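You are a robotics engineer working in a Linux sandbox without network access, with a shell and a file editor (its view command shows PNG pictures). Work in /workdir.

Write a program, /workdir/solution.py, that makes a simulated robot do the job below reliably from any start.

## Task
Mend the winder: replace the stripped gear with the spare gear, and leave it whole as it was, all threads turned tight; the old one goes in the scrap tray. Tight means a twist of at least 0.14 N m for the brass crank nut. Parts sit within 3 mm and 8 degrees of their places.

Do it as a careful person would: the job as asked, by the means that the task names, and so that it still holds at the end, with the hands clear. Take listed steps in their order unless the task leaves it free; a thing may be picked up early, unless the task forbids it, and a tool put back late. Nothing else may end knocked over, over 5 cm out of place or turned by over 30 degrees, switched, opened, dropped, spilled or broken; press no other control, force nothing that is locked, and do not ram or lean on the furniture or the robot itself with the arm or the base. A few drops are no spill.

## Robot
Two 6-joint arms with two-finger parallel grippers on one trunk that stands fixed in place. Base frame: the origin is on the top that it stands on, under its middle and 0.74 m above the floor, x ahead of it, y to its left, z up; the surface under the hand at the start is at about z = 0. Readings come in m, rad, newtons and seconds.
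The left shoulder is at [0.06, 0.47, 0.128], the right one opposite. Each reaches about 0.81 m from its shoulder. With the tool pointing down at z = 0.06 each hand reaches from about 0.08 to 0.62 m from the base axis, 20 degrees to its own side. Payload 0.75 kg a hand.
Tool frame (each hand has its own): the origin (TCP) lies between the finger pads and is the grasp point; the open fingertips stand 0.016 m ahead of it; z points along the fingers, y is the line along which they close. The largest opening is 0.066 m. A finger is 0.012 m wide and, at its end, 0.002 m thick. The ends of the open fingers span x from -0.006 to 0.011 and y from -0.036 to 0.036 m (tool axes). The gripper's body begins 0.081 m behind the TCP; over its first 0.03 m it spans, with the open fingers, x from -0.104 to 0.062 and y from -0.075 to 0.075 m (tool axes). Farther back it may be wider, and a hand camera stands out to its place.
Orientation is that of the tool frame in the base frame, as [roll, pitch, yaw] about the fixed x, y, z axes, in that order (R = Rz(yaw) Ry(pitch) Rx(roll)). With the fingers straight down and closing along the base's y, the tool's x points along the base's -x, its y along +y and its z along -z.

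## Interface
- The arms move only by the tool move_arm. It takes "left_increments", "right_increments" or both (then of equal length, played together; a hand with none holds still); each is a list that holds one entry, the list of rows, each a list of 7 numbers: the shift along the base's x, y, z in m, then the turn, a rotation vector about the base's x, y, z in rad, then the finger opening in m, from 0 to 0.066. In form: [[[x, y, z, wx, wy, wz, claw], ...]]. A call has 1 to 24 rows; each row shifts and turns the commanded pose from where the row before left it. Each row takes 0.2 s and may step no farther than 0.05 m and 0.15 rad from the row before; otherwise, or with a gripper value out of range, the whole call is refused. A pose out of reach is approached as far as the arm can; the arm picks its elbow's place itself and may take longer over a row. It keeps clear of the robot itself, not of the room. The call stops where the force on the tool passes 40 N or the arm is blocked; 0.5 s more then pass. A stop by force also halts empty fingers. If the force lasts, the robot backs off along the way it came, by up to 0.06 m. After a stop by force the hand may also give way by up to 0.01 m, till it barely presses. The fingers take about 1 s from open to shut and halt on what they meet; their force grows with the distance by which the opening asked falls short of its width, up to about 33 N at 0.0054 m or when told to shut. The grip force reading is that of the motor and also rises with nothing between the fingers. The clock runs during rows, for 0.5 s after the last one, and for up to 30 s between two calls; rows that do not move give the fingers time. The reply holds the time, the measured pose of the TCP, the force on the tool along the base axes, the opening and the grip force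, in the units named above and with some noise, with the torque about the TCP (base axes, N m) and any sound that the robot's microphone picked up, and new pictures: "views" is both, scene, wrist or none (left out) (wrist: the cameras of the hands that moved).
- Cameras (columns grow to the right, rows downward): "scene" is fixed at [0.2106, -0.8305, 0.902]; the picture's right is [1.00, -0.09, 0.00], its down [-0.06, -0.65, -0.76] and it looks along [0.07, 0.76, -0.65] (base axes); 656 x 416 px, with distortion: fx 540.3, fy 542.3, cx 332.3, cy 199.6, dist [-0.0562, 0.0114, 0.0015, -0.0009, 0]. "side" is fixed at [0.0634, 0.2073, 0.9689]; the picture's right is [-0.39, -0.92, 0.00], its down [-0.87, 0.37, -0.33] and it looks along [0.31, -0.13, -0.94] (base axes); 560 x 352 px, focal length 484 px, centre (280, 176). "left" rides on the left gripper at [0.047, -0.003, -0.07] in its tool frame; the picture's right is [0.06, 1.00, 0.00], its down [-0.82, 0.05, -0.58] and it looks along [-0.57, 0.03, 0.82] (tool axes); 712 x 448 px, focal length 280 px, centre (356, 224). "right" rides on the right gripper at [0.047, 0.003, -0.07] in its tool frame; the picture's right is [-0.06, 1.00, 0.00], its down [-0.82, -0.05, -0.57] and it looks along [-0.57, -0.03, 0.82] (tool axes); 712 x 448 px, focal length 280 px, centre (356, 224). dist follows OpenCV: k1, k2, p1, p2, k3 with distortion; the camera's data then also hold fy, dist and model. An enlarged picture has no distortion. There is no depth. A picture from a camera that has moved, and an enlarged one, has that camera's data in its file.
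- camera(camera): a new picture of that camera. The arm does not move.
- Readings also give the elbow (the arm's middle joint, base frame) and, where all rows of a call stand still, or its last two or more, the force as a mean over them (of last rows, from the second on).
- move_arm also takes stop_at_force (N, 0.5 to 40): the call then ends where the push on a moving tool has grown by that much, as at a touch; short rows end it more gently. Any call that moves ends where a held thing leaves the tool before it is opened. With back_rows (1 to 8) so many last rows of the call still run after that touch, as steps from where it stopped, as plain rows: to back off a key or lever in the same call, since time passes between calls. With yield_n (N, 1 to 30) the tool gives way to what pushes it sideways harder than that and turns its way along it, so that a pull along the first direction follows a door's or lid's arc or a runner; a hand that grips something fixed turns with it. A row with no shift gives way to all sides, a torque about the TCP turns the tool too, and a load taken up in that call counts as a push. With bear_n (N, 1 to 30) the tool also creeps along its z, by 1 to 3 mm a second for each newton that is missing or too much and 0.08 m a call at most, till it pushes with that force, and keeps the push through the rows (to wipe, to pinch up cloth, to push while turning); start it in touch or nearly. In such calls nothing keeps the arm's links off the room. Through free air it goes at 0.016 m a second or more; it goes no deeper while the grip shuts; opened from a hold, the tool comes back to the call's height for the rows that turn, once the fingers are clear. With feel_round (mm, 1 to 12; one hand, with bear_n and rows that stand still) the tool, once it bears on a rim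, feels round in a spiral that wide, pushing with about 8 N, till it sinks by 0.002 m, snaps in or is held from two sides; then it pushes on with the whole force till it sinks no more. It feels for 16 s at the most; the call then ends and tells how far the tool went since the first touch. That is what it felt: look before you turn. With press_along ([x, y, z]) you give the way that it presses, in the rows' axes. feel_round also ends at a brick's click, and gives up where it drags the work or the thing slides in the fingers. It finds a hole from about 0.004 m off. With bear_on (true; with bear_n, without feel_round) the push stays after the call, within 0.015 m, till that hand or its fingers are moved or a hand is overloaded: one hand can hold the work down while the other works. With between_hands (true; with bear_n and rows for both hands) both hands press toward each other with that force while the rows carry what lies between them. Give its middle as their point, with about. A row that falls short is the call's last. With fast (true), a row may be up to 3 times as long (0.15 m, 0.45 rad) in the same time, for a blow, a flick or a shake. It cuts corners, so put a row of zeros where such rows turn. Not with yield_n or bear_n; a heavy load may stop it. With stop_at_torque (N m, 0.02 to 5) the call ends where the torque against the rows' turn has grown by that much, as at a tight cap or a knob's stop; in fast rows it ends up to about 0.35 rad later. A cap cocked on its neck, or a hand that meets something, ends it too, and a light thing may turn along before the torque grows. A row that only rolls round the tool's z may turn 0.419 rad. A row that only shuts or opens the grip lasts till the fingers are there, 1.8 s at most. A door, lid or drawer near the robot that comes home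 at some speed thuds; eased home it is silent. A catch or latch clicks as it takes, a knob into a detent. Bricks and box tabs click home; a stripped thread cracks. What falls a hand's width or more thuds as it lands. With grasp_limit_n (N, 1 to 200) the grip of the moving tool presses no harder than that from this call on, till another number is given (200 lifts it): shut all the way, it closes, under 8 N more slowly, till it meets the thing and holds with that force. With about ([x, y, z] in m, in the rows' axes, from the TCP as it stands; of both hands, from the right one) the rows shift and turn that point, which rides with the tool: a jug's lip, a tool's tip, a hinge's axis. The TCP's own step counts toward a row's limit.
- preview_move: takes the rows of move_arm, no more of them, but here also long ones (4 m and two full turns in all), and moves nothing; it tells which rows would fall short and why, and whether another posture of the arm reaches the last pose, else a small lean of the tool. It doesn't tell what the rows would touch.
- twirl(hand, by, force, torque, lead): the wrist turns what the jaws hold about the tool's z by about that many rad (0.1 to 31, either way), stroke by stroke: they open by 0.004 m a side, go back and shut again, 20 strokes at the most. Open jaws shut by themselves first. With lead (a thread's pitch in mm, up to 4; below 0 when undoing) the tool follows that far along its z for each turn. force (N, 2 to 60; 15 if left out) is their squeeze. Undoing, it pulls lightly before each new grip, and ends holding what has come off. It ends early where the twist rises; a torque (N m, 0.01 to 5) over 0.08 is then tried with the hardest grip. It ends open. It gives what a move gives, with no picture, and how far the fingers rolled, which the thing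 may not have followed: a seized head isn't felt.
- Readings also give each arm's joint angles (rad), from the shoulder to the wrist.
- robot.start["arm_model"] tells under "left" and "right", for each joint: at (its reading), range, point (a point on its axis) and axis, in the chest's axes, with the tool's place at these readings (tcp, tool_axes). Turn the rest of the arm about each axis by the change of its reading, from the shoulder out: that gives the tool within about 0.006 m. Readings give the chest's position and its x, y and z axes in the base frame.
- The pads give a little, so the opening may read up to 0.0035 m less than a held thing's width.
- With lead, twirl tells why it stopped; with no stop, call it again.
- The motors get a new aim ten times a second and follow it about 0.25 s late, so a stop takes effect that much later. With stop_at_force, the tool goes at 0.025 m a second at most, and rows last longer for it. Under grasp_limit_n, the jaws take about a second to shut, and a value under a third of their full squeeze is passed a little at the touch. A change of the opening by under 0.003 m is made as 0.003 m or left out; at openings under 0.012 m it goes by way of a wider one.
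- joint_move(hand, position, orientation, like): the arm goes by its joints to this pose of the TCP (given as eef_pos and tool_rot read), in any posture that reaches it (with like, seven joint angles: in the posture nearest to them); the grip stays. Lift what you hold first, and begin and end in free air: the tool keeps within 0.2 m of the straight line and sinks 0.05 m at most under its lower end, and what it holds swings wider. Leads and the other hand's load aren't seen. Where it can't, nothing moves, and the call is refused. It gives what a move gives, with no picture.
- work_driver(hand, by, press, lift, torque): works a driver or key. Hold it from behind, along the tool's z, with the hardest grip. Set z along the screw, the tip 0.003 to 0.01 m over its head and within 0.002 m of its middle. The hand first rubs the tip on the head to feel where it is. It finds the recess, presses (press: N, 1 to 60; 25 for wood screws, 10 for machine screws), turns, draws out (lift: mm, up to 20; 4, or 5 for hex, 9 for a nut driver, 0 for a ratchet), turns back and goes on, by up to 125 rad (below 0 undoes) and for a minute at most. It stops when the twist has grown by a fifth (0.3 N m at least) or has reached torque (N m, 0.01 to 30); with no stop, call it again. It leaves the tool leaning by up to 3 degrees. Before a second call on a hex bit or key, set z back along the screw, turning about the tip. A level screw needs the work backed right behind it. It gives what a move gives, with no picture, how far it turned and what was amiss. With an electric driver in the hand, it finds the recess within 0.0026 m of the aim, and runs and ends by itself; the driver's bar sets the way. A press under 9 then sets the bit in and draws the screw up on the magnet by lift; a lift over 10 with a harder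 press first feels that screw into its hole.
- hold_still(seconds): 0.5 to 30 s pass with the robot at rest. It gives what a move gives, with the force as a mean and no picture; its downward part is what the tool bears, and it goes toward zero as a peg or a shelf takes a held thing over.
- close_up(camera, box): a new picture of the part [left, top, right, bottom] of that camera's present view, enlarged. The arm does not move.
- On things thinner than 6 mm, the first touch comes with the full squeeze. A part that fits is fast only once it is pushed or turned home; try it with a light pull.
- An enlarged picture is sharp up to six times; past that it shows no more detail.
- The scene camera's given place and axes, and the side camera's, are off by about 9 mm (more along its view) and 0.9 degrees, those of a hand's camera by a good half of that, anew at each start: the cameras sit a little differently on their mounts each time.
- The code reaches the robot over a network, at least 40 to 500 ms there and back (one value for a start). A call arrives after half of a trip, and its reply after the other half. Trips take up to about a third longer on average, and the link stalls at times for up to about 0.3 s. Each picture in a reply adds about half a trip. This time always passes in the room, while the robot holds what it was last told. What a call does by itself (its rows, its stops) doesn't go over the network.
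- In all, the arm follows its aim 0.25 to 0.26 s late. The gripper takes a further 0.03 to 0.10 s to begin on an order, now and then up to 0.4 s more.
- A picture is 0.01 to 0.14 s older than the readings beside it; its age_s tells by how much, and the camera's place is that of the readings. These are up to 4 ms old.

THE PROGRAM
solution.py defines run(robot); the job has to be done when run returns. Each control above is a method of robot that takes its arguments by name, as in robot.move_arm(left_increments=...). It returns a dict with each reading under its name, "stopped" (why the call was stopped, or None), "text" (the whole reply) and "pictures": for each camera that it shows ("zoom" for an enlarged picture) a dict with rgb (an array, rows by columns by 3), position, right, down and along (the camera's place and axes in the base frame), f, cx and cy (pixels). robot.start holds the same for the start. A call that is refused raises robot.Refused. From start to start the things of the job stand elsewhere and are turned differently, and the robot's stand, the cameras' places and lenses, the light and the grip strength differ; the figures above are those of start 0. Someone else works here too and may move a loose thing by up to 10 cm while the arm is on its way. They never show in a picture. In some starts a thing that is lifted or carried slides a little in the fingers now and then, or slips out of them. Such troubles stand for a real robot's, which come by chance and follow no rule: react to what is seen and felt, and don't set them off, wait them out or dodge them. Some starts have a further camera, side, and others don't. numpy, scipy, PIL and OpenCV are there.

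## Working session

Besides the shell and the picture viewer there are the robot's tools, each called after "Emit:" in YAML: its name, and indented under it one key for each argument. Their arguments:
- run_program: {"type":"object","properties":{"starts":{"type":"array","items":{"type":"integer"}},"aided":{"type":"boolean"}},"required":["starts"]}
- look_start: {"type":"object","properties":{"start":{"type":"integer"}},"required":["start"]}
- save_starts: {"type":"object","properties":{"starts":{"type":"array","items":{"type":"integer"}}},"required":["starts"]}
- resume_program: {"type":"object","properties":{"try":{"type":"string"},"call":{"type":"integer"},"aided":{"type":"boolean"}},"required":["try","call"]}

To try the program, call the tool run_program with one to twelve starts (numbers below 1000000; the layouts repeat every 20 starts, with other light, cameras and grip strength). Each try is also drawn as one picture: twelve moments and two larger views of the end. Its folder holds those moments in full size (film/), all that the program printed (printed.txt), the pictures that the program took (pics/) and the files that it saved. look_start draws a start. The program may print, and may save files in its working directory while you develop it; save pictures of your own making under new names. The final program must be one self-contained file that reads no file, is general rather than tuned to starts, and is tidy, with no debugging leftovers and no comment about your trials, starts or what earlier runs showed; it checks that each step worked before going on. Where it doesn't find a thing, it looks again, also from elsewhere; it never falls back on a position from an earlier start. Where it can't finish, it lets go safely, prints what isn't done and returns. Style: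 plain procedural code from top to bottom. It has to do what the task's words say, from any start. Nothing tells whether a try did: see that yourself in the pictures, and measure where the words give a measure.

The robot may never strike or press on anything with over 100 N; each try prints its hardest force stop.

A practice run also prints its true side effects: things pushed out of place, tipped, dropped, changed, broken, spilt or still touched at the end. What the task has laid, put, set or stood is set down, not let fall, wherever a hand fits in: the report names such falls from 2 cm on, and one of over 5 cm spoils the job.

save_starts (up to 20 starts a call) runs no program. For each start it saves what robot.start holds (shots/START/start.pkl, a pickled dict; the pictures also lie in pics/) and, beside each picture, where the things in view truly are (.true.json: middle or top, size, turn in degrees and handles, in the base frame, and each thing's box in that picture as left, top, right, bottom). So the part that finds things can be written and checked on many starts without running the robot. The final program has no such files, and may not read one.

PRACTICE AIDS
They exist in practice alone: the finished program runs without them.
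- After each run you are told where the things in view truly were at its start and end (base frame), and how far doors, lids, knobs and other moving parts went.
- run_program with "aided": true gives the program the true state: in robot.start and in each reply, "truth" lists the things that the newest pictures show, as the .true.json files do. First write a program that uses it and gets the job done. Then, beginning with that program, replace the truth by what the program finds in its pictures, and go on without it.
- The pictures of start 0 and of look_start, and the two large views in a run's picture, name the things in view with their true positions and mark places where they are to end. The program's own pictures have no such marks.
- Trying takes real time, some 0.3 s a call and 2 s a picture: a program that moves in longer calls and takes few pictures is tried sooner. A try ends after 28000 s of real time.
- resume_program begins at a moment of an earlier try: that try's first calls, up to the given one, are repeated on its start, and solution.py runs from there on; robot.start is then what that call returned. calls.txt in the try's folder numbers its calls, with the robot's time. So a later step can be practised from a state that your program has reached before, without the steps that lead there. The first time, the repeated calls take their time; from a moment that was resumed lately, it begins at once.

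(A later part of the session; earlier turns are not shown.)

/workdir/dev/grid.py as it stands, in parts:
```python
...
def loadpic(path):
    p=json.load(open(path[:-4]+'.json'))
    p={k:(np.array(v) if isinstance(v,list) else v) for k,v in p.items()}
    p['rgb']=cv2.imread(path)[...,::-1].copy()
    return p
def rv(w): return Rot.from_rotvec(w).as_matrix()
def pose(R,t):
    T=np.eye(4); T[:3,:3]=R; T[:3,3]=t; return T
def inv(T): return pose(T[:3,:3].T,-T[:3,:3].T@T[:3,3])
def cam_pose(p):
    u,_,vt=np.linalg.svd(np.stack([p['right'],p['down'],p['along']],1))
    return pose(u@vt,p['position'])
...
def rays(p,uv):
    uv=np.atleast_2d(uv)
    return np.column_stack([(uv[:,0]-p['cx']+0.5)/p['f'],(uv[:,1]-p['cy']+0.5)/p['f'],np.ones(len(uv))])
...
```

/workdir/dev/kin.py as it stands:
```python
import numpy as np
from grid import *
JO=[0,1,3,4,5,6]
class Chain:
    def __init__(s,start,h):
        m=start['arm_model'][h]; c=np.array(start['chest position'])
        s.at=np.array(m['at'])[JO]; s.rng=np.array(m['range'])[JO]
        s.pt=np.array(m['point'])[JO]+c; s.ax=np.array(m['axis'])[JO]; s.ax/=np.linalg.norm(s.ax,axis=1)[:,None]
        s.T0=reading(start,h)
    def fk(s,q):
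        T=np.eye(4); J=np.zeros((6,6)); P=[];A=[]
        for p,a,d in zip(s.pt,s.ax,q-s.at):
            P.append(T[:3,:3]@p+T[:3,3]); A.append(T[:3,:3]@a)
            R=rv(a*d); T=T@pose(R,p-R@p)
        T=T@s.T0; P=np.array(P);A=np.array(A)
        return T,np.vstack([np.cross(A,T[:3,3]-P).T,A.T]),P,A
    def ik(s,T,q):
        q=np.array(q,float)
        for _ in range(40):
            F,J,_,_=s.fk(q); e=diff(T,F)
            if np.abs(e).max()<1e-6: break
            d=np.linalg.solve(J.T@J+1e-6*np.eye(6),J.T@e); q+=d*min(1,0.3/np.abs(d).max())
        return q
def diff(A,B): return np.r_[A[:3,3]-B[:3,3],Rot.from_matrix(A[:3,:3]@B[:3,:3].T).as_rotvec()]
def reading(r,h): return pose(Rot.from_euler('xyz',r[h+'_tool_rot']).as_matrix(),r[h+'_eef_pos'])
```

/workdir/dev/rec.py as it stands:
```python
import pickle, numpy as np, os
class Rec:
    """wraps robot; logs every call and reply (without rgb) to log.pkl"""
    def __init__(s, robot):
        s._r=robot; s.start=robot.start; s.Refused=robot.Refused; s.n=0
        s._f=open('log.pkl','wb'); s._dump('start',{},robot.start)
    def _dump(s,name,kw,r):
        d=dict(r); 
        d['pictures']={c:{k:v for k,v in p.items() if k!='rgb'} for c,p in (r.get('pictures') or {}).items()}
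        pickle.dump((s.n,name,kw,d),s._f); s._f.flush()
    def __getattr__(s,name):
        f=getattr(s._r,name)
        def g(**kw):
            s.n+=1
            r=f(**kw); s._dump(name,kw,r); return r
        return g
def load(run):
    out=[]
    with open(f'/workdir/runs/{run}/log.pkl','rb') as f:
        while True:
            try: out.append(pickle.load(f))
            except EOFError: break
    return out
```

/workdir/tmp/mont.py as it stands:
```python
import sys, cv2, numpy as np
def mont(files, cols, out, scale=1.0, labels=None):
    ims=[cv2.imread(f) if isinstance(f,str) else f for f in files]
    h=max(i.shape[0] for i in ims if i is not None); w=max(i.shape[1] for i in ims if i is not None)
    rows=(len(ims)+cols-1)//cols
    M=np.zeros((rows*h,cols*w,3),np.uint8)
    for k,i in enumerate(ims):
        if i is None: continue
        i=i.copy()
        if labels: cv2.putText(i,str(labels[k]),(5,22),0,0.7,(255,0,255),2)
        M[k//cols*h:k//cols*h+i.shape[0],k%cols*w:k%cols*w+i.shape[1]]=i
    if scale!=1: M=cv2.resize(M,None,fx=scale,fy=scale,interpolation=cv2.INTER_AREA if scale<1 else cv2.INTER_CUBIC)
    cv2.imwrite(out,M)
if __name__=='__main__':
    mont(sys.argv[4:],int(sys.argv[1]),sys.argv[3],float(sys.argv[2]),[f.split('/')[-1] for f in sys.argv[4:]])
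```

```bash
cd /workdir
cat > solution.py <<'E'
import sys; sys.path.insert(0,'/workdir/dev')
import numpy as np, time
from rec import Rec
from kin import *
np.set_printoptions(precision=2,suppress=True)
def run(robot):
    robot=Rec(robot)
    s=robot.start
    cmd={h:reading(s,h) for h in ('left','right')}
    def goT(h,T,claw=0.066,views='none',step=0.03,pad=0):
        e=diff(T,cmd[h])
        n=int(max(1,np.ceil(np.linalg.norm(e[:3])/step),np.ceil(np.linalg.norm(e[3:])/0.14)))
        r=robot.move_arm(**{h+'_increments':[[list(e/n)+[claw]]*n+[[0]*6+[claw]]*pad]},views=views)
        cmd[h]=T; return r
    def down(p,yaw,tilt=0): return pose(Rot.from_euler('xyz',[np.pi,tilt,np.pi+yaw]).as_matrix(),p)
    goT('right',down([0.3,-0.3,0.29],0))
    h='left'
    for c in (0.066,0.04,0.02,0.0):
        r=goT(h,down([0.2,0.2,0.15],-1.0),c,views='wrist',pad=6)
        print(r[h+'_grip_width'],r[h+'_grasp_force'])
        robot.close_up(camera=h,box=[206,130,506,319])
    for p,yaw,tilt in [([0.25,0.05,0.2],0.35,0),([0.29,0.05,0.085],0.35,0.6),([0.29,0.05,0.2],0.35,0.6),([0.33,0.25,0.2],-1.2,0.3),([0.32,0.21,0.13],-1.2,0.3),([0.33,0.25,0.2],-1.2,0.3),([0.345,0.14,0.2],-1.2,0),([0.38,0.06,0.2],0.35,0),([0.38,0.06,0.125],0.35,0),([0.38,0.06,0.2],0.35,0)]:
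        goT(h,down(p,yaw,tilt),views='wrist',pad=2)
E
```

```text
(no output)
```

Emit:
run_program:
  starts: [2]

```text
start 2: the program ran to its end; ended at 44 s after 19 calls; force stops 0; side effects: none; picture: runs/007_start2/film.png
truly, at the start (base frame, m): wool winder base middle [0.398, 0.144, 0.05], turned -87.0 degrees; large black gear middle [0.401, 0.094, 0.042], turned -87.0 degrees; spare gear middle [0.244, -0.1, 0.013], turned -88.0 degrees; red gear cover middle [0.399, 0.13, 0.033], turned -87.0 degrees; white winding cone middle [0.396, 0.188, 0.097], turned -87.0 degrees; red crank middle [0.401, 0.079, 0.071], turned -87.0 degrees; brass crank nut middle [0.401, 0.094, 0.076], turned -87.0 degrees; winder scrap top [0.419, -0.113, 0.004], turned -94.0 degrees; yellow spares tray middle [0.244, -0.1, 0.007], turned -88.0 degrees; scrap tray middle [0.419, -0.113, 0.013], turned -94.0 degrees; blue tray middle [0.336, 0.434, 0.007], turned -86.0 degrees; wool winder leaflet middle [0.61, 0.13, 0.133], turned -90.0 degrees; yellow corner tile middle [0.01, 0.11, 0.012], turned -91.0 degrees; red point tile middle [0.01, 0.31, 0.012], turned 131.0 degrees
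truly, at the end (base frame, m): wool winder base middle [0.398, 0.144, 0.05], turned -87.0 degrees; large black gear middle [0.401, 0.094, 0.042], turned -87.0 degrees; spare gear middle [0.244, -0.1, 0.013], turned -88.0 degrees; red gear cover middle [0.399, 0.13, 0.033], turned -87.0 degrees; white winding cone middle [0.396, 0.188, 0.097], turned -87.0 degrees; red crank middle [0.401, 0.079, 0.071], turned -87.0 degrees; brass crank nut middle [0.401, 0.094, 0.076], turned -87.0 degrees; winder scrap top [0.419, -0.113, 0.004], turned -94.0 degrees; wool winder leaflet middle [0.61, 0.13, 0.133], turned -90.0 degrees; scrap tray middle [0.419, -0.113, 0.013], turned -94.0 degrees; yellow spares tray middle [0.244, -0.1, 0.007], turned -88.0 degrees; yellow t-shirt middle [0.3, -0.43, 0.04], its own corners (two of the hem, then the upper outer ends) [[0.287, -0.46, 0.012], [0.296, -0.402, 0.007], [0.271, -0.344, 0.006], [0.354, -0.48, 0.006]], the middle of its top edge [0.304, -0.387, 0.051], 17% lying open; cream sewing basket middle [0.402, -0.422, 0.028], turned -90.0 degrees; pink t-shirt middle [0.503, -0.425, 0.037], its own corners (two of the hem, then the upper outer ends) [[0.459, -0.426, 0.006], [0.504, -0.439, 0.006], [0.553, -0.503, 0.006], [0.495, -0.322, 0.009]], the middle of its top edge [0.553, -0.396, 0.007], 20% lying open; yellow corner tile middle [0.01, 0.11, 0.012], turned -91.0 degrees; blue tray middle [0.336, 0.434, 0.007], turned -86.0 degrees
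0.066 0.0
0.04 0.0
0.02 0.2
0.0 25.4
```

```bash
cd /workdir; R=runs/007_start2; ls $R/pics/*.png | xargs -n1 basename | tr '\n' ' '; python3 tmp/mont.py 2 1 tmp/m1.png $(ls $R/pics/*left.png | head -3 | tail -2) $(ls $R/pics/*zoom.png)
```

```text
000_left.png 000_right.png 000_scene.png 000_side.png 002_left.png 004_zoom.png 005_left.png 006_zoom.png 007_left.png 009_zoom.png 010_left.png 011_zoom.png 012_left.png 014_left.png 015_left.png 016_left.png 018_left.png 019_left.png 020_left.png 022_left.png 023_left.png 025_left.png 
```

View /workdir/tmp/m1.png

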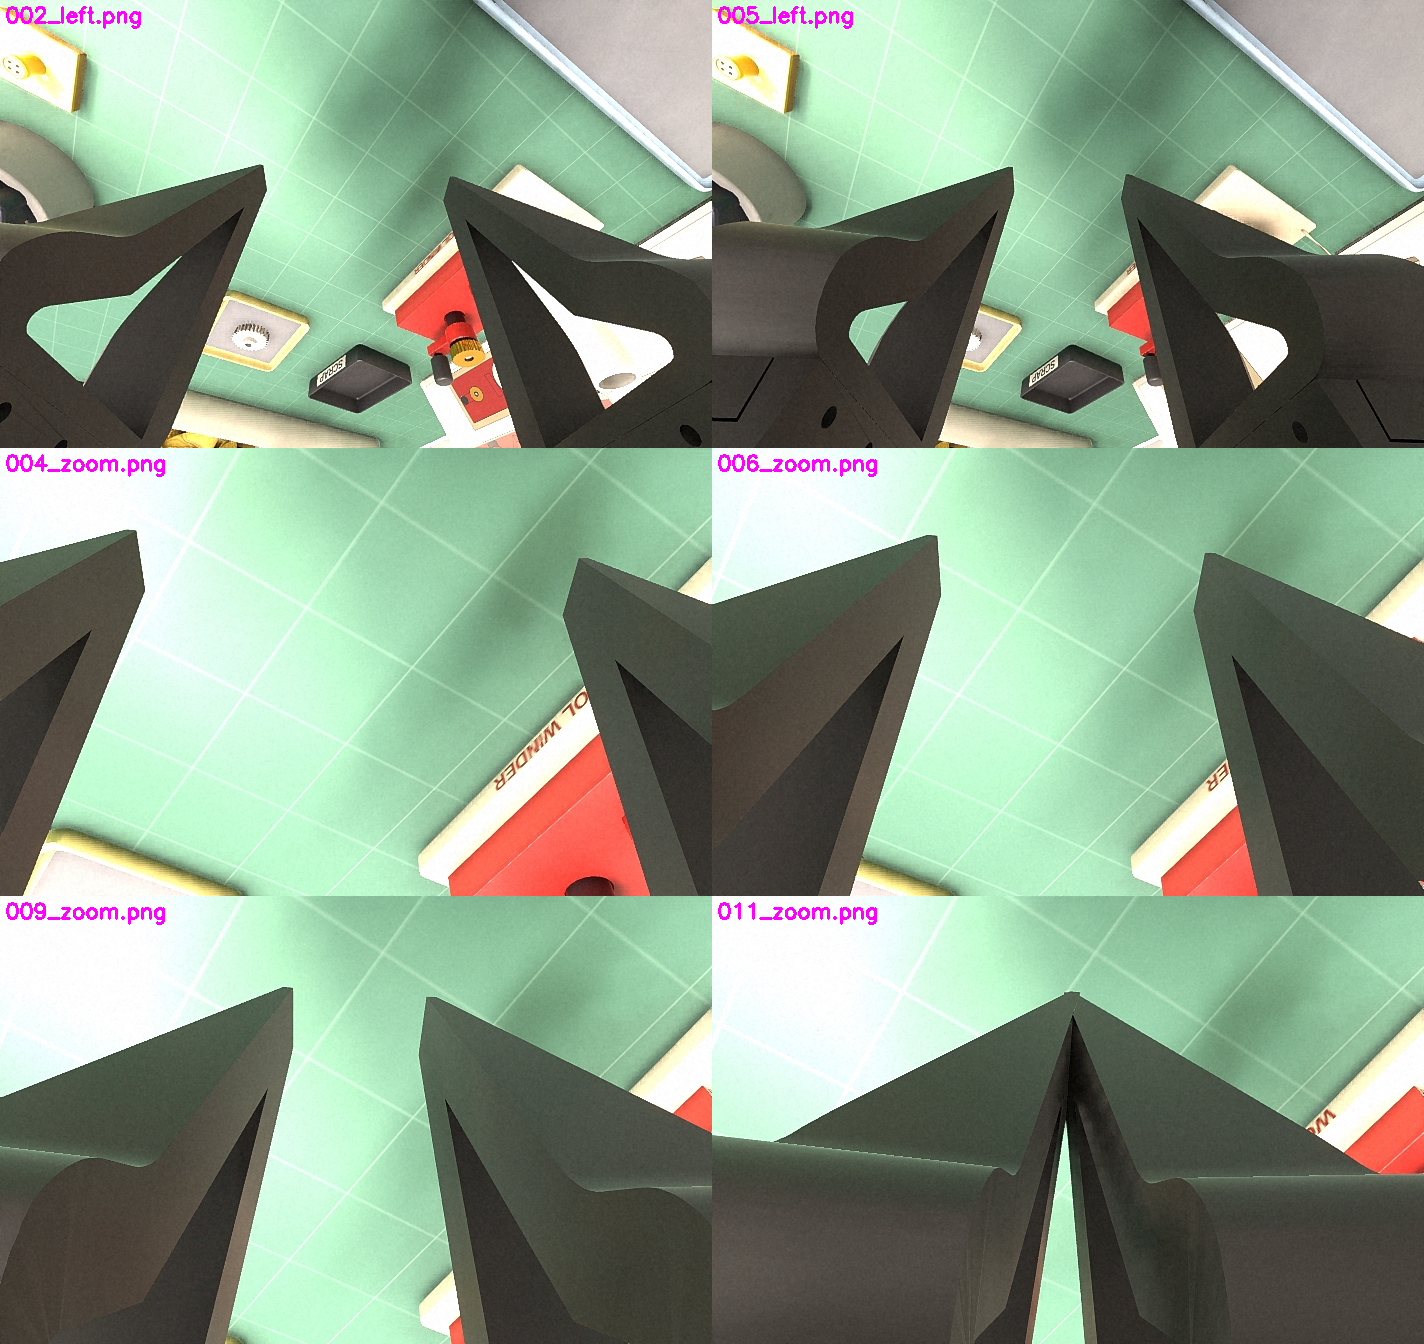

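```bash
cd /workdir/dev; cat > an4.py <<'E'
from kin import *
from rec import load
from scipy.ndimage import map_coordinates as mc
from scipy.optimize import least_squares
np.set_printoptions(precision=2,suppress=True,linewidth=200)
L=load('007_start2'); s=L[0][3]; M=inv(reading(s,'left'))@cam_pose(s['pictures']['left']); print(M*[1,1,1,1000])
M2=inv(reading(s,'right'))@cam_pose(s['pictures']['right']); print(M2*[1,1,1,1000])
# rough picks: per picture, per finger: outer far pt, outer tip, near corner, far corner, inner far pt
picks={'004':(0.066,[[(0,119),(126,82),(136,83),(145,142),(25,440)],[(710,173),(588,111),(579,110),(563,167),(655,440)]]),
'006':(0.04,[[(0,156),(218,87),(226,88),(228,147),(141,440)],[(710,198),(503,106),(493,105),(482,161),(543,440)]]),
'009':(0.02,[[(0,200),(284,92),(293,92),(293,152),(228,440)],[(710,243),(436,102),(426,101),(419,158),(463,440)]])}
def edgepts(g,a,b):
    a=np.array(a,float);b=np.array(b,float); d=(b-a)/np.linalg.norm(b-a); n=np.array([-d[1],d[0]]); out=[]
    for t in np.linspace(0.12,0.88,25):
        c=a+t*(b-a); k=np.arange(-5,5.01,0.25); pr=mc(g,[c[1]+k*n[1],c[0]+k*n[0]],order=1); gr=np.abs(np.gradient(pr))**2
        out.append(c+n*(k@gr/gr.sum()))
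    return np.array(out)
obs=[]
for k,(w,F) in picks.items():
    p=loadpic(f'../runs/007_start2/pics/{k}_zoom.png'); g=cv2.GaussianBlur(p['rgb'].max(2).astype(float),(0,0),0.7); print(p['f'],p['cx'],p['cy'])
    for side,f in zip((-1,1),F):
        for e,(i,j) in enumerate([(0,1),(2,3),(3,4),(1,2)]):
            obs.append((side,w,e,rays(p,edgepts(g,f[i],f[j]))))
def pts(x,side,w):
    # tip frame: origin midway between the inner tip corners
    O1=[x[0],x[1],-0.03]; O0=[x[6],x[2],0]; A=[x[6],x[3],0]; B=[-x[6],x[3],0]; I=[x[4],x[5],-0.03]
    return (np.array([O1,O0,A,B,I])+[0,w/2,0])*[1,side,1]
def res(x):
    R=rv(x[7:10])@M[:3,:3]; c=M[:3,3]-[0,0,0.016]+x[10:13]; out=[]
    for side,w,e,D in obs:
        P=(pts(x,side,w)-c)@R; i,j=[(0,1),(2,3),(3,4),(1,2)][e]
        n=np.cross(P[i],P[j]); out.append(D@n/np.hypot(*n[:2])*665*(0.3 if e==3 else 1))
    return np.concatenate(out+[x[7:10]/0.01*0.3])
x0=np.r_[0.01,0.02,0.002,0,-0.01,0,0.006,np.zeros(6)]
r=least_squares(res,x0,loss='soft_l1',f_scale=0.3,x_scale=0.001); print(r.x*1000,np.sqrt(np.mean(r.fun**2)))
print(np.sqrt(np.diag(np.linalg.inv(r.jac.T@r.jac)))*300)
E
python3 an4.py
```

```text
[[   0.06   -0.82   -0.57   47.48]
 [   1.      0.05    0.03   -3.23]
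 [  -0.     -0.58    0.82  -69.2 ]
 [   0.      0.      0.   1000.  ]]
[[  -0.06   -0.82   -0.57   47.85]
 [   1.     -0.05   -0.03    1.89]
 [  -0.     -0.57    0.82  -69.99]
 [   0.      0.      0.   1000.  ]]
664.4 356.0 222.8
664.4 356.0 222.8
664.4 356.0 222.8
[ 10.52  15.98   1.56  -0.1  -15.68   2.89   5.03   2.34 -10.    -6.64  -0.23  -0.04  -5.89] 1.7774657723430851
[0.24 0.18 0.05 0.01 0.27 0.02 0.02 0.31 7.37 0.3  0.66 0.04 0.35]
```

```bash
cd /workdir/dev; cat >> an4.py <<'E'
k=0
for side,w,e,D in obs:
    print(side,w,e,r.fun[k:k+25:4]); k+=25
import pickle
for h in ('left','right'):
    Ms=[]
    for i in range(20):
        d=pickle.load(open(f'../shots/{i}/start.pkl','rb')); Ms.append(inv(reading(d,h))@cam_pose(d['pictures'][h]))
    E=np.array([diff(m,Ms[0]) for m in Ms])*1000; print(h,np.mean(Ms,0)[:3]*1000,E.std(0))
L=load('006_start0'); Ms=[inv(reading(r,'left'))@cam_pose(r['pictures']['left']) for n,_,_,r in L if 'left' in r['pictures'] and 'left_eef_pos' in r]
E=np.array([diff(m,Ms[0]) for m in Ms])*1000; print(np.mean(Ms,0)[:3]*1000,E.std(0))
E
python3 an4.py | tail -38
```

```text
664.4 356.0 222.8
664.4 356.0 222.8
664.4 356.0 222.8
[ 10.52  15.98   1.56  -0.1  -15.68   2.89   5.03   2.34 -10.    -6.64  -0.23  -0.04  -5.89] 1.7774657723430851
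[0.24 0.18 0.05 0.01 0.27 0.02 0.02 0.31 7.37 0.3  0.66 0.04 0.35]
-1 0.066 0 [ 0.06 -0.18 -0.32 -0.17 -0.02  0.2   0.06]
-1 0.066 1 [ 0.37  0.13 -0.06 -0.06 -0.06 -0.09 -0.14]
-1 0.066 2 [-0.29 -0.36 -0.57 -0.51 -0.8  -0.58 -0.45]
-1 0.066 3 [ 0.01  0.05  0.04  0.02 -0.01 -0.02  0.06]
1 0.066 0 [-11.79 -12.98 -10.06  -7.4   -4.01  -0.2    0.07]
1 0.066 1 [-0.08 -0.13 -0.19 -0.17 -0.11 -0.22 -0.18]
1 0.066 2 [-0.3  -0.33 -0.25 -0.25 -0.48 -0.9  -1.64]
1 0.066 3 [ 0.1   0.09  0.04  0.02  0.01 -0.01 -0.05]
-1 0.04 0 [-0.44 -0.41 -0.36 -0.34 -0.4  -0.3  -0.12]
-1 0.04 1 [ 0.25  0.42  0.02  0.25 -0.21 -0.06 -0.44]
-1 0.04 2 [-0.14 -0.01 -0.12 -0.27 -0.11 -0.04 -0.18]
-1 0.04 3 [-0.14 -0.11 -0.1  -0.09 -0.03  0.03  0.36]
1 0.04 0 [ 0.64  0.48  0.36  0.23  0.19  0.01 -0.23]
1 0.04 1 [0.2  0.19 0.05 0.07 0.23 0.05 0.01]
1 0.04 2 [-0.07 -0.12 -0.04 -0.02 -0.15  0.01 -0.13]
1 0.04 3 [ 0.04  0.02  0.01  0.01 -0.02 -0.04 -0.07]
-1 0.02 0 [-0.1  -0.09 -0.06 -0.09 -0.2  -0.21 -0.23]
-1 0.02 1 [ 0.5   0.41  0.32  0.25  0.13  0.06 -0.02]
-1 0.02 2 [-0.09 -0.14  0.15  0.05  0.09  0.18  0.16]
-1 0.02 3 [-0.2  -0.2  -0.17 -0.17 -0.14 -0.07 -0.04]
1 0.02 0 [-1.26 -0.73 -0.33 -0.29 -0.26 -0.49 -0.46]
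1 0.02 1 [0.39 0.41 0.35 0.26 0.13 0.19 0.15]
1 0.02 2 [ 0.01 -0.01  0.15 -0.08 -0.01  0.04 -0.01]
1 0.02 3 [-0.01 -0.02 -0.03 -0.05 -0.07 -0.1  -0.15]
left [[  60.02 -816.58 -574.11   47.18]
 [ 998.2    49.16   34.43   -2.88]
 [   0.11 -575.14  818.06  -69.09]] [0.33 0.34 0.17 1.06 0.72 1.03]
right [[ -59.75 -816.81 -573.81   47.12]
 [ 998.21  -49.06  -34.11    2.72]
 [  -0.29 -574.82  818.28  -70.01]] [0.58 0.72 0.11 1.19 1.09 0.83]
[[  61.54 -816.2  -574.48   47.53]
 [ 998.1    50.81   34.72   -2.62]
 [   0.85 -575.53  817.78  -69.27]] [0.14 0.12 0.15 0.67 0.64 0.55]
```

```bash
cd /workdir/dev; cat > p1_geom.py <<'E'
from types import SimpleNamespace as Record

import cv2
import numpy as np
from scipy.ndimage import map_coordinates
from scipy.spatial.transform import Rotation


class Failed(Exception):
    """A step that could not be completed."""


# ---------------------------------------------------------------- geometry

UP = np.array([0.0, 0.0, 1.0])


def turn(rotvec):
    return Rotation.from_rotvec(rotvec).as_matrix()


def pose(rot, pos):
    T = np.eye(4)
    T[:3, :3], T[:3, 3] = rot, pos
    return T


def upright(x=0.0, y=0.0, z=0.0, yaw=0.0):
    return pose(turn(UP * yaw), [x, y, z])


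def inv(T):
    return pose(T[:3, :3].T, -T[:3, :3].T @ T[:3, 3])


def apply(T, points):
    return np.asarray(points) @ T[:3, :3].T + T[:3, 3]


def gap(A, B):
    """The shift and the turn that take pose B to pose A."""
    return np.r_[A[:3, 3] - B[:3, 3], Rotation.from_matrix(A[:3, :3] @ B[:3, :3].T).as_rotvec()]


def moved(T, step):
    return pose(turn(step[3:]) @ T[:3, :3], T[:3, 3] + step[:3])


def raised(T, dz):
    return pose(T[:3, :3], T[:3, 3] + UP * dz)


def yaw_of(T):
    return np.arctan2(T[1, 0], T[0, 0])


def tilt_of(T):
    return np.arccos(min(1.0, abs(T[2, 2])))


def wrap(angle, period=2 * np.pi):
    return (angle + period / 2) % period - period / 2


def norm(v):
    return float(np.linalg.norm(v))


def unit(v):
    return v / np.maximum(np.linalg.norm(v, axis=-1, keepdims=True), 1e-12)


def fingers_down(point, heading, lean=0.0):
    """A hand pose with the fingers down and the hand's camera looking toward the heading."""
    return pose(Rotation.from_euler('xyz', [np.pi, lean, np.pi + heading]).as_matrix(), point)


def heading_of(hand_pose):
    return np.arctan2(-hand_pose[0, 1], hand_pose[1, 1])


# ---------------------------------------------------------------- pictures

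def given_pose(picture):
    u, _, vt = np.linalg.svd(np.column_stack([picture[k] for k in ('right', 'down', 'along')]))
    return pose(u @ vt, picture['position'])


def make_view(picture, T, opening=None, grip=None):
    """A picture without distortion, with its camera's pose and, for a hand camera, the fingers' pose in it."""
    rgb, f = np.asarray(picture['rgb']), picture['f']
    centre = np.array([picture['cx'], picture['cy']]) - 0.5
    if picture.get('dist') is not None:
        lens = np.array([[f, 0, centre[0]], [0, picture.get('fy', f), centre[1]], [0, 0, 1]])
        ideal = np.array([[f, 0, centre[0]], [0, f, centre[1]], [0, 0, 1]])
        rgb = cv2.undistort(rgb, lens, np.asarray(picture['dist'], float), None, ideal)
    return Record(rgb=rgb, soft=cv2.GaussianBlur(rgb.astype(np.float32), (0, 0), 0.8), f=f, centre=centre,
                  T=T, opening=opening, grip=grip, exact=False)


def project(view, points):
    c = apply(inv(view.T), points)
    return view.centre + view.f * c[..., :2] / np.maximum(c[..., 2:], 1e-3)


def rays(view, pixels):
    """Directions, in the camera's frame, of the rays through these pixels."""
    pixels = np.atleast_2d(pixels)
    return np.column_stack([(pixels - view.centre) / view.f, np.ones(len(pixels))])


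def on_level(view, pixels, z):
    d = rays(view, pixels) @ view.T[:3, :3].T
    return view.T[:3, 3] + d * ((z - view.T[2, 3]) / np.minimum(d[:, 2], -1e-3))[:, None]


def sample(image, pixels):
    flat = pixels.reshape(-1, 2)
    values = [map_coordinates(image[..., c], [flat[:, 1], flat[:, 0]], order=1, mode='nearest') for c in range(3)]
    return np.stack(values, -1).reshape(pixels.shape[:-1] + (3,))


def inside(view, pixels, margin=0):
    h, w = view.rgb.shape[:2]
    return np.all((pixels >= margin) & (pixels <= np.array([w, h]) - 1 - margin), axis=-1)


# ---------------------------------------------------------------- the camera's true pose, from the mat's grid

GRID = 0.05


def is_mat(colours):
    r, g, b = colours[..., 0], colours[..., 1], colours[..., 2]
    return (g > 1.08 * r + 2) & (g > 1.05 * b) & (g > 45)


def grid_marks(view):
    """Rays to points on the mat's thin lines, and the lines' directions in the picture."""
    mat = is_mat(cv2.GaussianBlur(view.soft, (0, 0), 1.3)).astype(np.uint8)
    mat = cv2.erode(mat, np.ones((9, 9), np.uint8), borderValue=0) > 0
    if mat.sum() < 2000:
        return np.zeros((0, 3)), np.zeros((0, 3))
    grey = cv2.GaussianBlur(np.log(view.soft @ np.float32([0.45, 0.35, 0.2]) + 10), (0, 0), 1.15)
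    gy, gx = np.gradient(grey)
    gxy, gxx = np.gradient(gx)
    gyy = np.gradient(gy, axis=0)
    angle = 0.5 * np.arctan2(-2 * cv2.GaussianBlur(gxy, (0, 0), 2), cv2.GaussianBlur(gyy - gxx, (0, 0), 2))
    nx, ny = np.cos(angle), np.sin(angle)
    bend = -(gxx * nx * nx + 2 * gxy * nx * ny + gyy * ny * ny)
    off = (gx * nx + gy * ny) / np.maximum(bend, 1e-9)
    keep = mat & (bend > max(4.5 * np.median(np.abs(bend[mat])), 0.0015))
    keep &= (np.abs(off * nx) < 0.55) & (np.abs(off * ny) < 0.55)
    _, label, stats, _ = cv2.connectedComponentsWithStats(keep.astype(np.uint8))
    keep &= (stats[:, cv2.CC_STAT_AREA] >= 8)[label]
    y, x = np.nonzero(keep)
    nx, ny, off = nx[keep], ny[keep], off[keep]
    return rays(view, np.column_stack([x + off * nx, y + off * ny])), np.column_stack([-ny, nx, 0 * nx])


def marks_on_mat(T, marks, along):
    """Where the marks lie on the mat, the axis (0 or 1) on which each one's line is fixed, and which are usable."""
    d, t = marks @ T[:3, :3].T, along @ T[:3, :3].T
    fall = np.minimum(d[:, 2], -0.25)
    points = T[:3, 3] - d * (T[2, 3] / fall)[:, None]
    t = np.abs(unit(t - d * (t[:, 2] / fall)[:, None]))
    return points, (t[:, 0] > t[:, 1]).astype(int), (d[:, 2] < -0.25) & (t[:, :2].min(1) < 0.3)


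def grid_search(guess, marks, along, phase):
    """A rough camera pose: the turn from the lines' directions, height and place from their spacing."""
    rot, planes, rows = guess[:3, :3], unit(np.cross(marks, along)), np.arange(len(marks))
    for scale in (0.12, 0.08, 0.05, 0.04, 0.03, 0.03):
        normals = planes @ rot.T
        axis = np.argmin(np.abs(normals[:, :2]), 1)
        miss, J = normals[rows, axis], np.cross(normals, np.eye(3)[axis])
        weight = 1 / (1 + (miss / scale) ** 2) ** 2
        rot = turn(-np.linalg.solve(J.T @ (J * weight[:, None]) + np.eye(3), J.T @ (weight * miss))) @ rot
    few = slice(None, None, max(1, len(marks) // 500))
    heights = guess[2, 3] + np.arange(-0.03, 0.031, 0.002)
    best, found = -1, guess
    for a in np.radians([-2, -1, 0, 1, 2]):
        for b in np.radians([-2, -1, 0, 1, 2]):
            trial = turn([a, b, 0]) @ rot
            points, axis, ok = marks_on_mat(pose(trial, UP), marks[few], along[few])
            ok &= np.hypot(points[:, 0], points[:, 1]) < 1.6
            waves = np.array([np.exp(2j * np.pi / GRID * np.outer(heights, points[ok & (axis == k), k])).sum(1)
                              for k in (0, 1)])
            i = np.argmax(np.abs(waves).sum(0))
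            if np.abs(waves[:, i]).sum() > best:
                best = np.abs(waves[:, i]).sum()
                xy = phase - np.angle(waves[:, i]) * GRID / (2 * np.pi)
                found = pose(trial, [*(guess[:2, 3] + wrap(xy - guess[:2, 3], GRID)), heights[i]])
    return found


def grid_fit(view, T, marks, along, phase):
    """The camera pose that lays the marks on the grid, the weight of that fit and the share of marks that fit."""
    rows = np.arange(len(marks))
    for scale in (4, 3, 2, 1.5, 1, 0.7, 0.7, 0.5):
        points, axis, ok = marks_on_mat(T, marks, along)
        points[rows, axis] -= wrap(points[rows, axis] - phase[axis], GRID)
        line, d = np.eye(3)[1 - axis], marks @ T[:3, :3].T
        normals = np.cross(points - T[:3, 3], line)
        pixels = view.f / np.linalg.norm((normals @ T[:3, :3])[:, :2], axis=1)
        miss = pixels * np.sum(normals * d, 1)
        J = pixels[:, None] * np.column_stack([np.cross(d, line), np.cross(d, normals)])
        weight = ok / (1 + (miss / scale) ** 2) ** 2
        info = J.T @ (J * weight[:, None]) + np.diag([1e4] * 3 + [1e3] * 3)
        T = moved(T, -np.linalg.solve(info, J.T @ (weight * miss)))
    return T, info, np.mean(ok & (np.abs(miss) < 1))


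def grid_pose(view, phase):
    """The camera's true pose near view.T and its covariance, or None where too little of the grid shows."""
    marks, along = grid_marks(view)
    if len(marks) < 150:
        return None
    T, info, share = grid_fit(view, view.T, marks, along, phase)
    if share < 0.7:
        other = grid_fit(view, grid_search(view.T, marks, along, phase), marks, along, phase)
        if other[2] > share + 0.05:
            T, info, share = other
    return (T, 2.0 * np.linalg.inv(info)) if share > 0.5 else None


# ---------------------------------------------------------------- the fingers in a hand camera's picture
# The grip frame has the tool's axes and lies midway between the very ends of the fingers.

FINGER = np.array([[0.0105, 0.0160, -0.03], [0.005, 0.0015, 0], [0.005, -0.0001, 0],
                   [-0.005, -0.0001, 0], [-0.0157, 0.0029, -0.03]])


def finger_outline(opening, side):
    return (FINGER + [0, opening / 2, 0]) * [1, side, 1]


def behind_fingers(view, pixels, margin=2.5):
    hidden = np.zeros(pixels.shape[:-1], bool)
    if view.grip is not None:
        for side in (-1, 1):
            outline = project(view, apply(view.T @ view.grip, finger_outline(view.opening, side)))
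            within = np.ones_like(hidden)
            for a, b in zip(outline[:-1], outline[1:]):
                within &= (pixels - a) @ unit(np.array([b[1] - a[1], a[0] - b[0]])) * side > -margin
            hidden |= within
    return hidden


def peak(response, reach):
    """The offset and height of the highest point in each row, for rows sampled every half pixel."""
    rows = np.arange(len(response))
    i = np.clip(np.argmax(response, 1), 1, response.shape[1] - 2)
    a, b, c = response[rows, i - 1], response[rows, i], response[rows, i + 1]
    offset = (i + np.clip(0.5 * (a - c) / np.minimum(a - 2 * b + c, -1e-6), -1, 1)) / 2 - reach
    return offset, np.where((b >= a) & (b >= c), b, 0)


def slopes(view, pixels, normals, reach):
    """The change of colour along each normal, every half pixel from -reach to reach."""
    steps = np.arange(-2 * reach - 1, 2 * reach + 2) / 2
    profile = sample(view.soft, pixels[:, None] + steps[:, None] * normals[:, None])
    return profile[:, 2:] - profile[:, :-2]


def edge_normals(view, points, tangents):
    pixels = project(view, points)
    along = unit(project(view, points + 1e-4 * tangents) - pixels)
    return pixels, np.column_stack([-along[:, 1], along[:, 0]])


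def edge_rows(view, points, normals, centre):
    """How far each point moves along its normal in the picture, for a shift and a turn about the centre."""
    c = apply(inv(view.T), points)
    push = np.column_stack([normals, -np.sum(normals * c[:, :2], 1) / c[:, 2]]) * (view.f / c[:, 2:])
    push = push @ view.T[:3, :3].T
    return np.column_stack([push, np.cross(points - centre, push)])


def fit_grip(views, nominal):
    """The grip frame in the camera's frame, from the fingers' dark outline, and the share of it that fits."""
    def outline(view):
        points, tangents = [], []
        for side in (-1, 1):
            corners = finger_outline(view.opening, side)
            for a, b, count in zip(corners[:-1], corners[1:], (30, 1, 14, 30)):
                points.append(a + np.outer(np.linspace(0, 1, count + 2)[1:-1], b - a))
                tangents.append(np.tile(unit(b - a) * side, (count, 1)))
        return np.vstack(points), np.vstack(tangents)

    def contrast(grip):
        total = 0
        for view, (points, tangents) in zip(views, outlines):
            pixels, normals = edge_normals(view, apply(grip, points), tangents @ grip[:3, :3].T)
            light = sample(view.soft, np.stack([pixels + 4 * normals, pixels - 4 * normals])).max(-1)
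            total += np.clip(light[0] - light[1], -60, 60).sum()
        return total

    views = [Record(**{**vars(view), 'T': np.eye(4)}) for view in views]
    outlines = [outline(view) for view in views]
    across, deep = np.arange(-0.016, 0.0161, 0.002), np.arange(-0.024, 0.0241, 0.006)
    grip = max((pose(nominal[:3, :3], nominal[:3, 3] + [x, y, z]) for x in across for y in across for z in deep),
               key=contrast)
    firm = np.diag(1 / np.array([0.01] * 3 + [0.01] * 3) ** 2)
    for reach in (10, 10, 6, 4, 3, 3, 2):
        info, pull, fits = firm.copy(), firm @ gap(nominal, grip), []
        for view, (points, tangents) in zip(views, outlines):
            points = apply(grip, points)
            pixels, normals = edge_normals(view, points, tangents @ grip[:3, :3].T)
            offset, strength = peak(slopes(view, pixels, normals, reach).mean(-1), reach)
            weight = (strength > 5) * inside(view, pixels, 2) / (1 + (4 * offset / reach) ** 2) ** 2
            J = edge_rows(view, points, normals, grip[:3, 3])
            info, pull = info + J.T @ (J * weight[:, None]), pull + J.T @ (weight * offset)
            fits.append((strength > 5) & (np.abs(offset) < 0.8))
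        grip = moved(grip, np.linalg.solve(info, pull))
    return grip, np.mean(np.concatenate(fits))
E
cat > util.py <<'E'
import json,glob,pickle,sys,cv2,numpy as np
sys.path.insert(0,'/workdir/tmp')
from mont import mont
np.set_printoptions(precision=2,suppress=True,linewidth=200)
def loadpic(path):
    p=json.load(open(path[:-4]+'.json'))
    p={k:(np.array(v) if isinstance(v,list) else v) for k,v in p.items()}
    p['rgb']=cv2.imread(path)[...,::-1].copy()
    return p
def shot(i): return pickle.load(open(f'/workdir/shots/{i}/start.pkl','rb'))
def truth(i):
    T={}
    for f in glob.glob(f'/workdir/shots/{i}/pics/*.true.json'):
        for t in json.load(open(f))['things']: T[t['name']]=t
    return T
E
cat > an5.py <<'E'
from p1_geom import *
from util import *
import time
out=[];ph=[]
for i in range(20):
    d=shot(i)
    for h in ('left','right'):
        p=d['pictures'][h]; T0=given_pose(p); R=pose(Rotation.from_euler('xyz',d[h+'_tool_rot']).as_matrix(),d[h+'_eef_pos'])
        nom=inv(T0)@R@upright(z=0.016); v=make_view(p,T0,d[h+'_grip_width']); t=time.time()
        g,sh=fit_grip([v],nom); e=gap(inv(g),inv(nom))*1000; t=time.time()-t
        gp=grid_pose(v,np.array([-0.021,-0.020])); e2=gap(gp[0]@g,T0@nom)*1000
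        print(i,h,e.round(1),round(sh,2),e2.round(0),round(t,2)); out.append(np.r_[e,e2])
print(np.mean(out,0),np.std(out,0))
E
python3 an5.py
```

```text
0 left [-0.3 -4.8  0.9 -3.5  5.   3.6] 0.98 [ -4.  -3.   1. -36. -19. -19.] 0.27
0 right [-0.3  1.4 -5.5 -2.6 -6.   2.9] 0.99 [ -2.  -1.  -1. -22. -21.  18.] 0.27
1 left [ 2.2 -3.9 -0.4 -1.8  6.   2.8] 0.93 [ -3.  -1.  -1.  18. -29.  13.] 0.26
1 right [-4.6  6.4  0.5 -9.4  2.6  2.3] 0.99 [ -3.  -8.  -4. -45.  -3. -18.] 0.27
2 left [-0.7  0.3 -6.3  5.2 -3.9 -4.6] 0.91 [ -3.  -1.  -1.  15. -18. -41.] 0.27
2 right [-3.4 -0.3 -8.3  1.3  1.4  3. ] 0.81 [ -4.   0.   1.  -1.  -5. -55.] 0.27
3 left [-0.5  3.2 -6.2 -0.1  5.  -8.5] 0.95 [ -1.  -4.  -1.  23. -48. -19.] 0.26
3 right [-6.6  2.4  6.6 -2.3  6.5 -1.9] 0.95 [ -2.  -9.   1. -13.  52.  26.] 0.27
4 left [-8.5 -0.9  3.  -2.8  2.8  5.8] 0.93 [ -4.   3.   1. -10.  19.  45.] 0.26
4 right [-5.3 -2.7 -4.7  5.1  3.2  2.8] 0.91 [ -3.  -1.   1.  -9.  15. -85.] 0.26
5 left [-0.8 -0.5  1.2 -2.3 -7.9 -0.5] 1.0 [ -2.   3.   0.  46. -22. -33.] 0.26
5 right [-0.7  0.2  5.6  5.4  0.1  3.3] 0.83 [ -3.  -1.   1. -15. -15. -14.] 0.26
6 left [-0.7 -0.1 -5.2  4.5  5.1 -3.2] 1.0 [ -5.  -4.   1. -34. -29.  26.] 0.26
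6 right [ 0.5  2.3 -9.4 -2.5  6.8 -1.9] 0.98 [-3. -3.  1. -7.  7. 16.] 0.26
7 left [-4.  -0.5 -5.4 -9.4  2.6  3.8] 0.89 [ -4.   2.   0.  18. -34. -66.] 0.26
7 right [-12.2  -3.1   6.3   6.4   0.9   1.1] 0.9 [ -5.   2.   1.  21. -23.  12.] 0.25
8 left [-11.3   2.1  13.4  -1.1  11.4  -2.3] 0.98 [ -5.  -0.   0. -34.  12. -19.] 0.26
8 right [-6.   3.4  0.4 -0.2 -1.5  3.6] 1.0 [-53.  51.  -0.  17. -12. -41.] 0.26
9 left [ -3.1  -5.2   2.3   4.3   3.8 -16.5] 0.93 [ -3.  -6.  -2.   4. -63.   6.] 0.26
9 right [  2.1   5.8  -6.8   2.6 -10.   -7.8] 0.97 [  0.  -5.  -1. -56. -14.  76.] 0.26
10 left [ 3.9 -2.9  1.  -6.5 -9.2  5.4] 1.0 [-5.  4.  1.  2. 23. -6.] 0.25
10 right [-6.   4.5  3.9 -7.8  4.6  5.4] 1.0 [ -4.   1.  -0. -12. -12.  30.] 0.25
11 left [-5.5 -0.3  2.5 -3.6  3.1 -5.8] 0.95 [ -7.  -2.   1. -21.   7.  45.] 0.25
11 right [ -0.3   2.5 -11.2   7.7  -7.2  -1.4] 1.0 [-4. -1.  1.  4. 20. 49.] 0.26
12 left [-4.   1.1 -2.9  5.3 -5.2  3.5] 0.99 [  1.   2.  -1.  44. -49.   3.] 0.26
12 right [ -4.1  -5.5 -11.5   6.   -0.8 -17.6] 0.63 [-10.   8.  -0.  53.   4.  15.] 0.26
13 left [ -2.9   2.1 -11.3  -3.5  -1.    4.4] 1.0 [ -3.  -6.  -0.  -6. -54.  17.] 0.26
13 right [ 1.1  4.9 -5.5 -3.1 -2.9  2.4] 0.99 [ -4.  -4.  -1. -17.  21. -21.] 0.26
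14 left [-11.7  -4.6   1.2   2.2  -0.3  -1.2] 1.0 [ -3.   4.   0.  23.   6. -21.] 0.26
14 right [-2.8  7.   3.6 -4.4  6.1  3.6] 0.99 [43.  0. -0. 15. 45. 63.] 0.26
15 left [-7.4  1.  -4.5 -7.5 -0.5 -0.1] 1.0 [ -6.   5.   1.  48.  27. -16.] 0.26
15 right [-3.2 -4.3  0.  -0.8  2.3 -2.6] 0.99 [ -5.  -1.   1.  18.  27. -96.] 0.26
16 left [-1.1 -1.4 -1.9 -2.3 -1.  -2. ] 0.98 [  1.   4.  -1.  75. -29. -28.] 0.26
16 right [ 1.7  3.3 -4.5  3.9  5.4  0.6] 0.82 [-8. -0.  3. 57. 63. 14.] 0.27
17 left [-4.9 -4.1  1.4  1.7  1.6 -5.9] 1.0 [-2.  4.  0. 32. -2.  6.] 0.27
17 right [-6.8  3.2  4.7  4.1 -6.3  0.4] 0.89 [-7.  2. -1.  6. -8. -1.] 0.26
18 left [-4.8  3.6  0.4 -5.9  2.7  2. ] 0.9 [ -3.   4.   1. -17.  43.  -3.] 0.26
18 right [-0.4  0.2  4.5  5.4  9.2 -0.7] 0.99 [ -4.   7.  -1.   4. -45. -32.] 0.27
19 left [-9.2  0.5 10.6  2.3  7.4  0.1] 1.0 [ -2.   0.   0.  18. -26. -20.] 0.27
19 right [-5.3 -9.5  5.  10.   2.7 -6.5] 0.99 [-4.  0.  0.  8.  2. 46.] 0.26
[-3.45  0.16 -0.81 -0.    1.12 -0.71 -3.76  1.06  0.08  5.37 -4.6  -3.27] [ 3.86  3.63  5.84  4.88  5.05  5.25 10.92  8.88  1.17 28.58 29.34 37.17]
```

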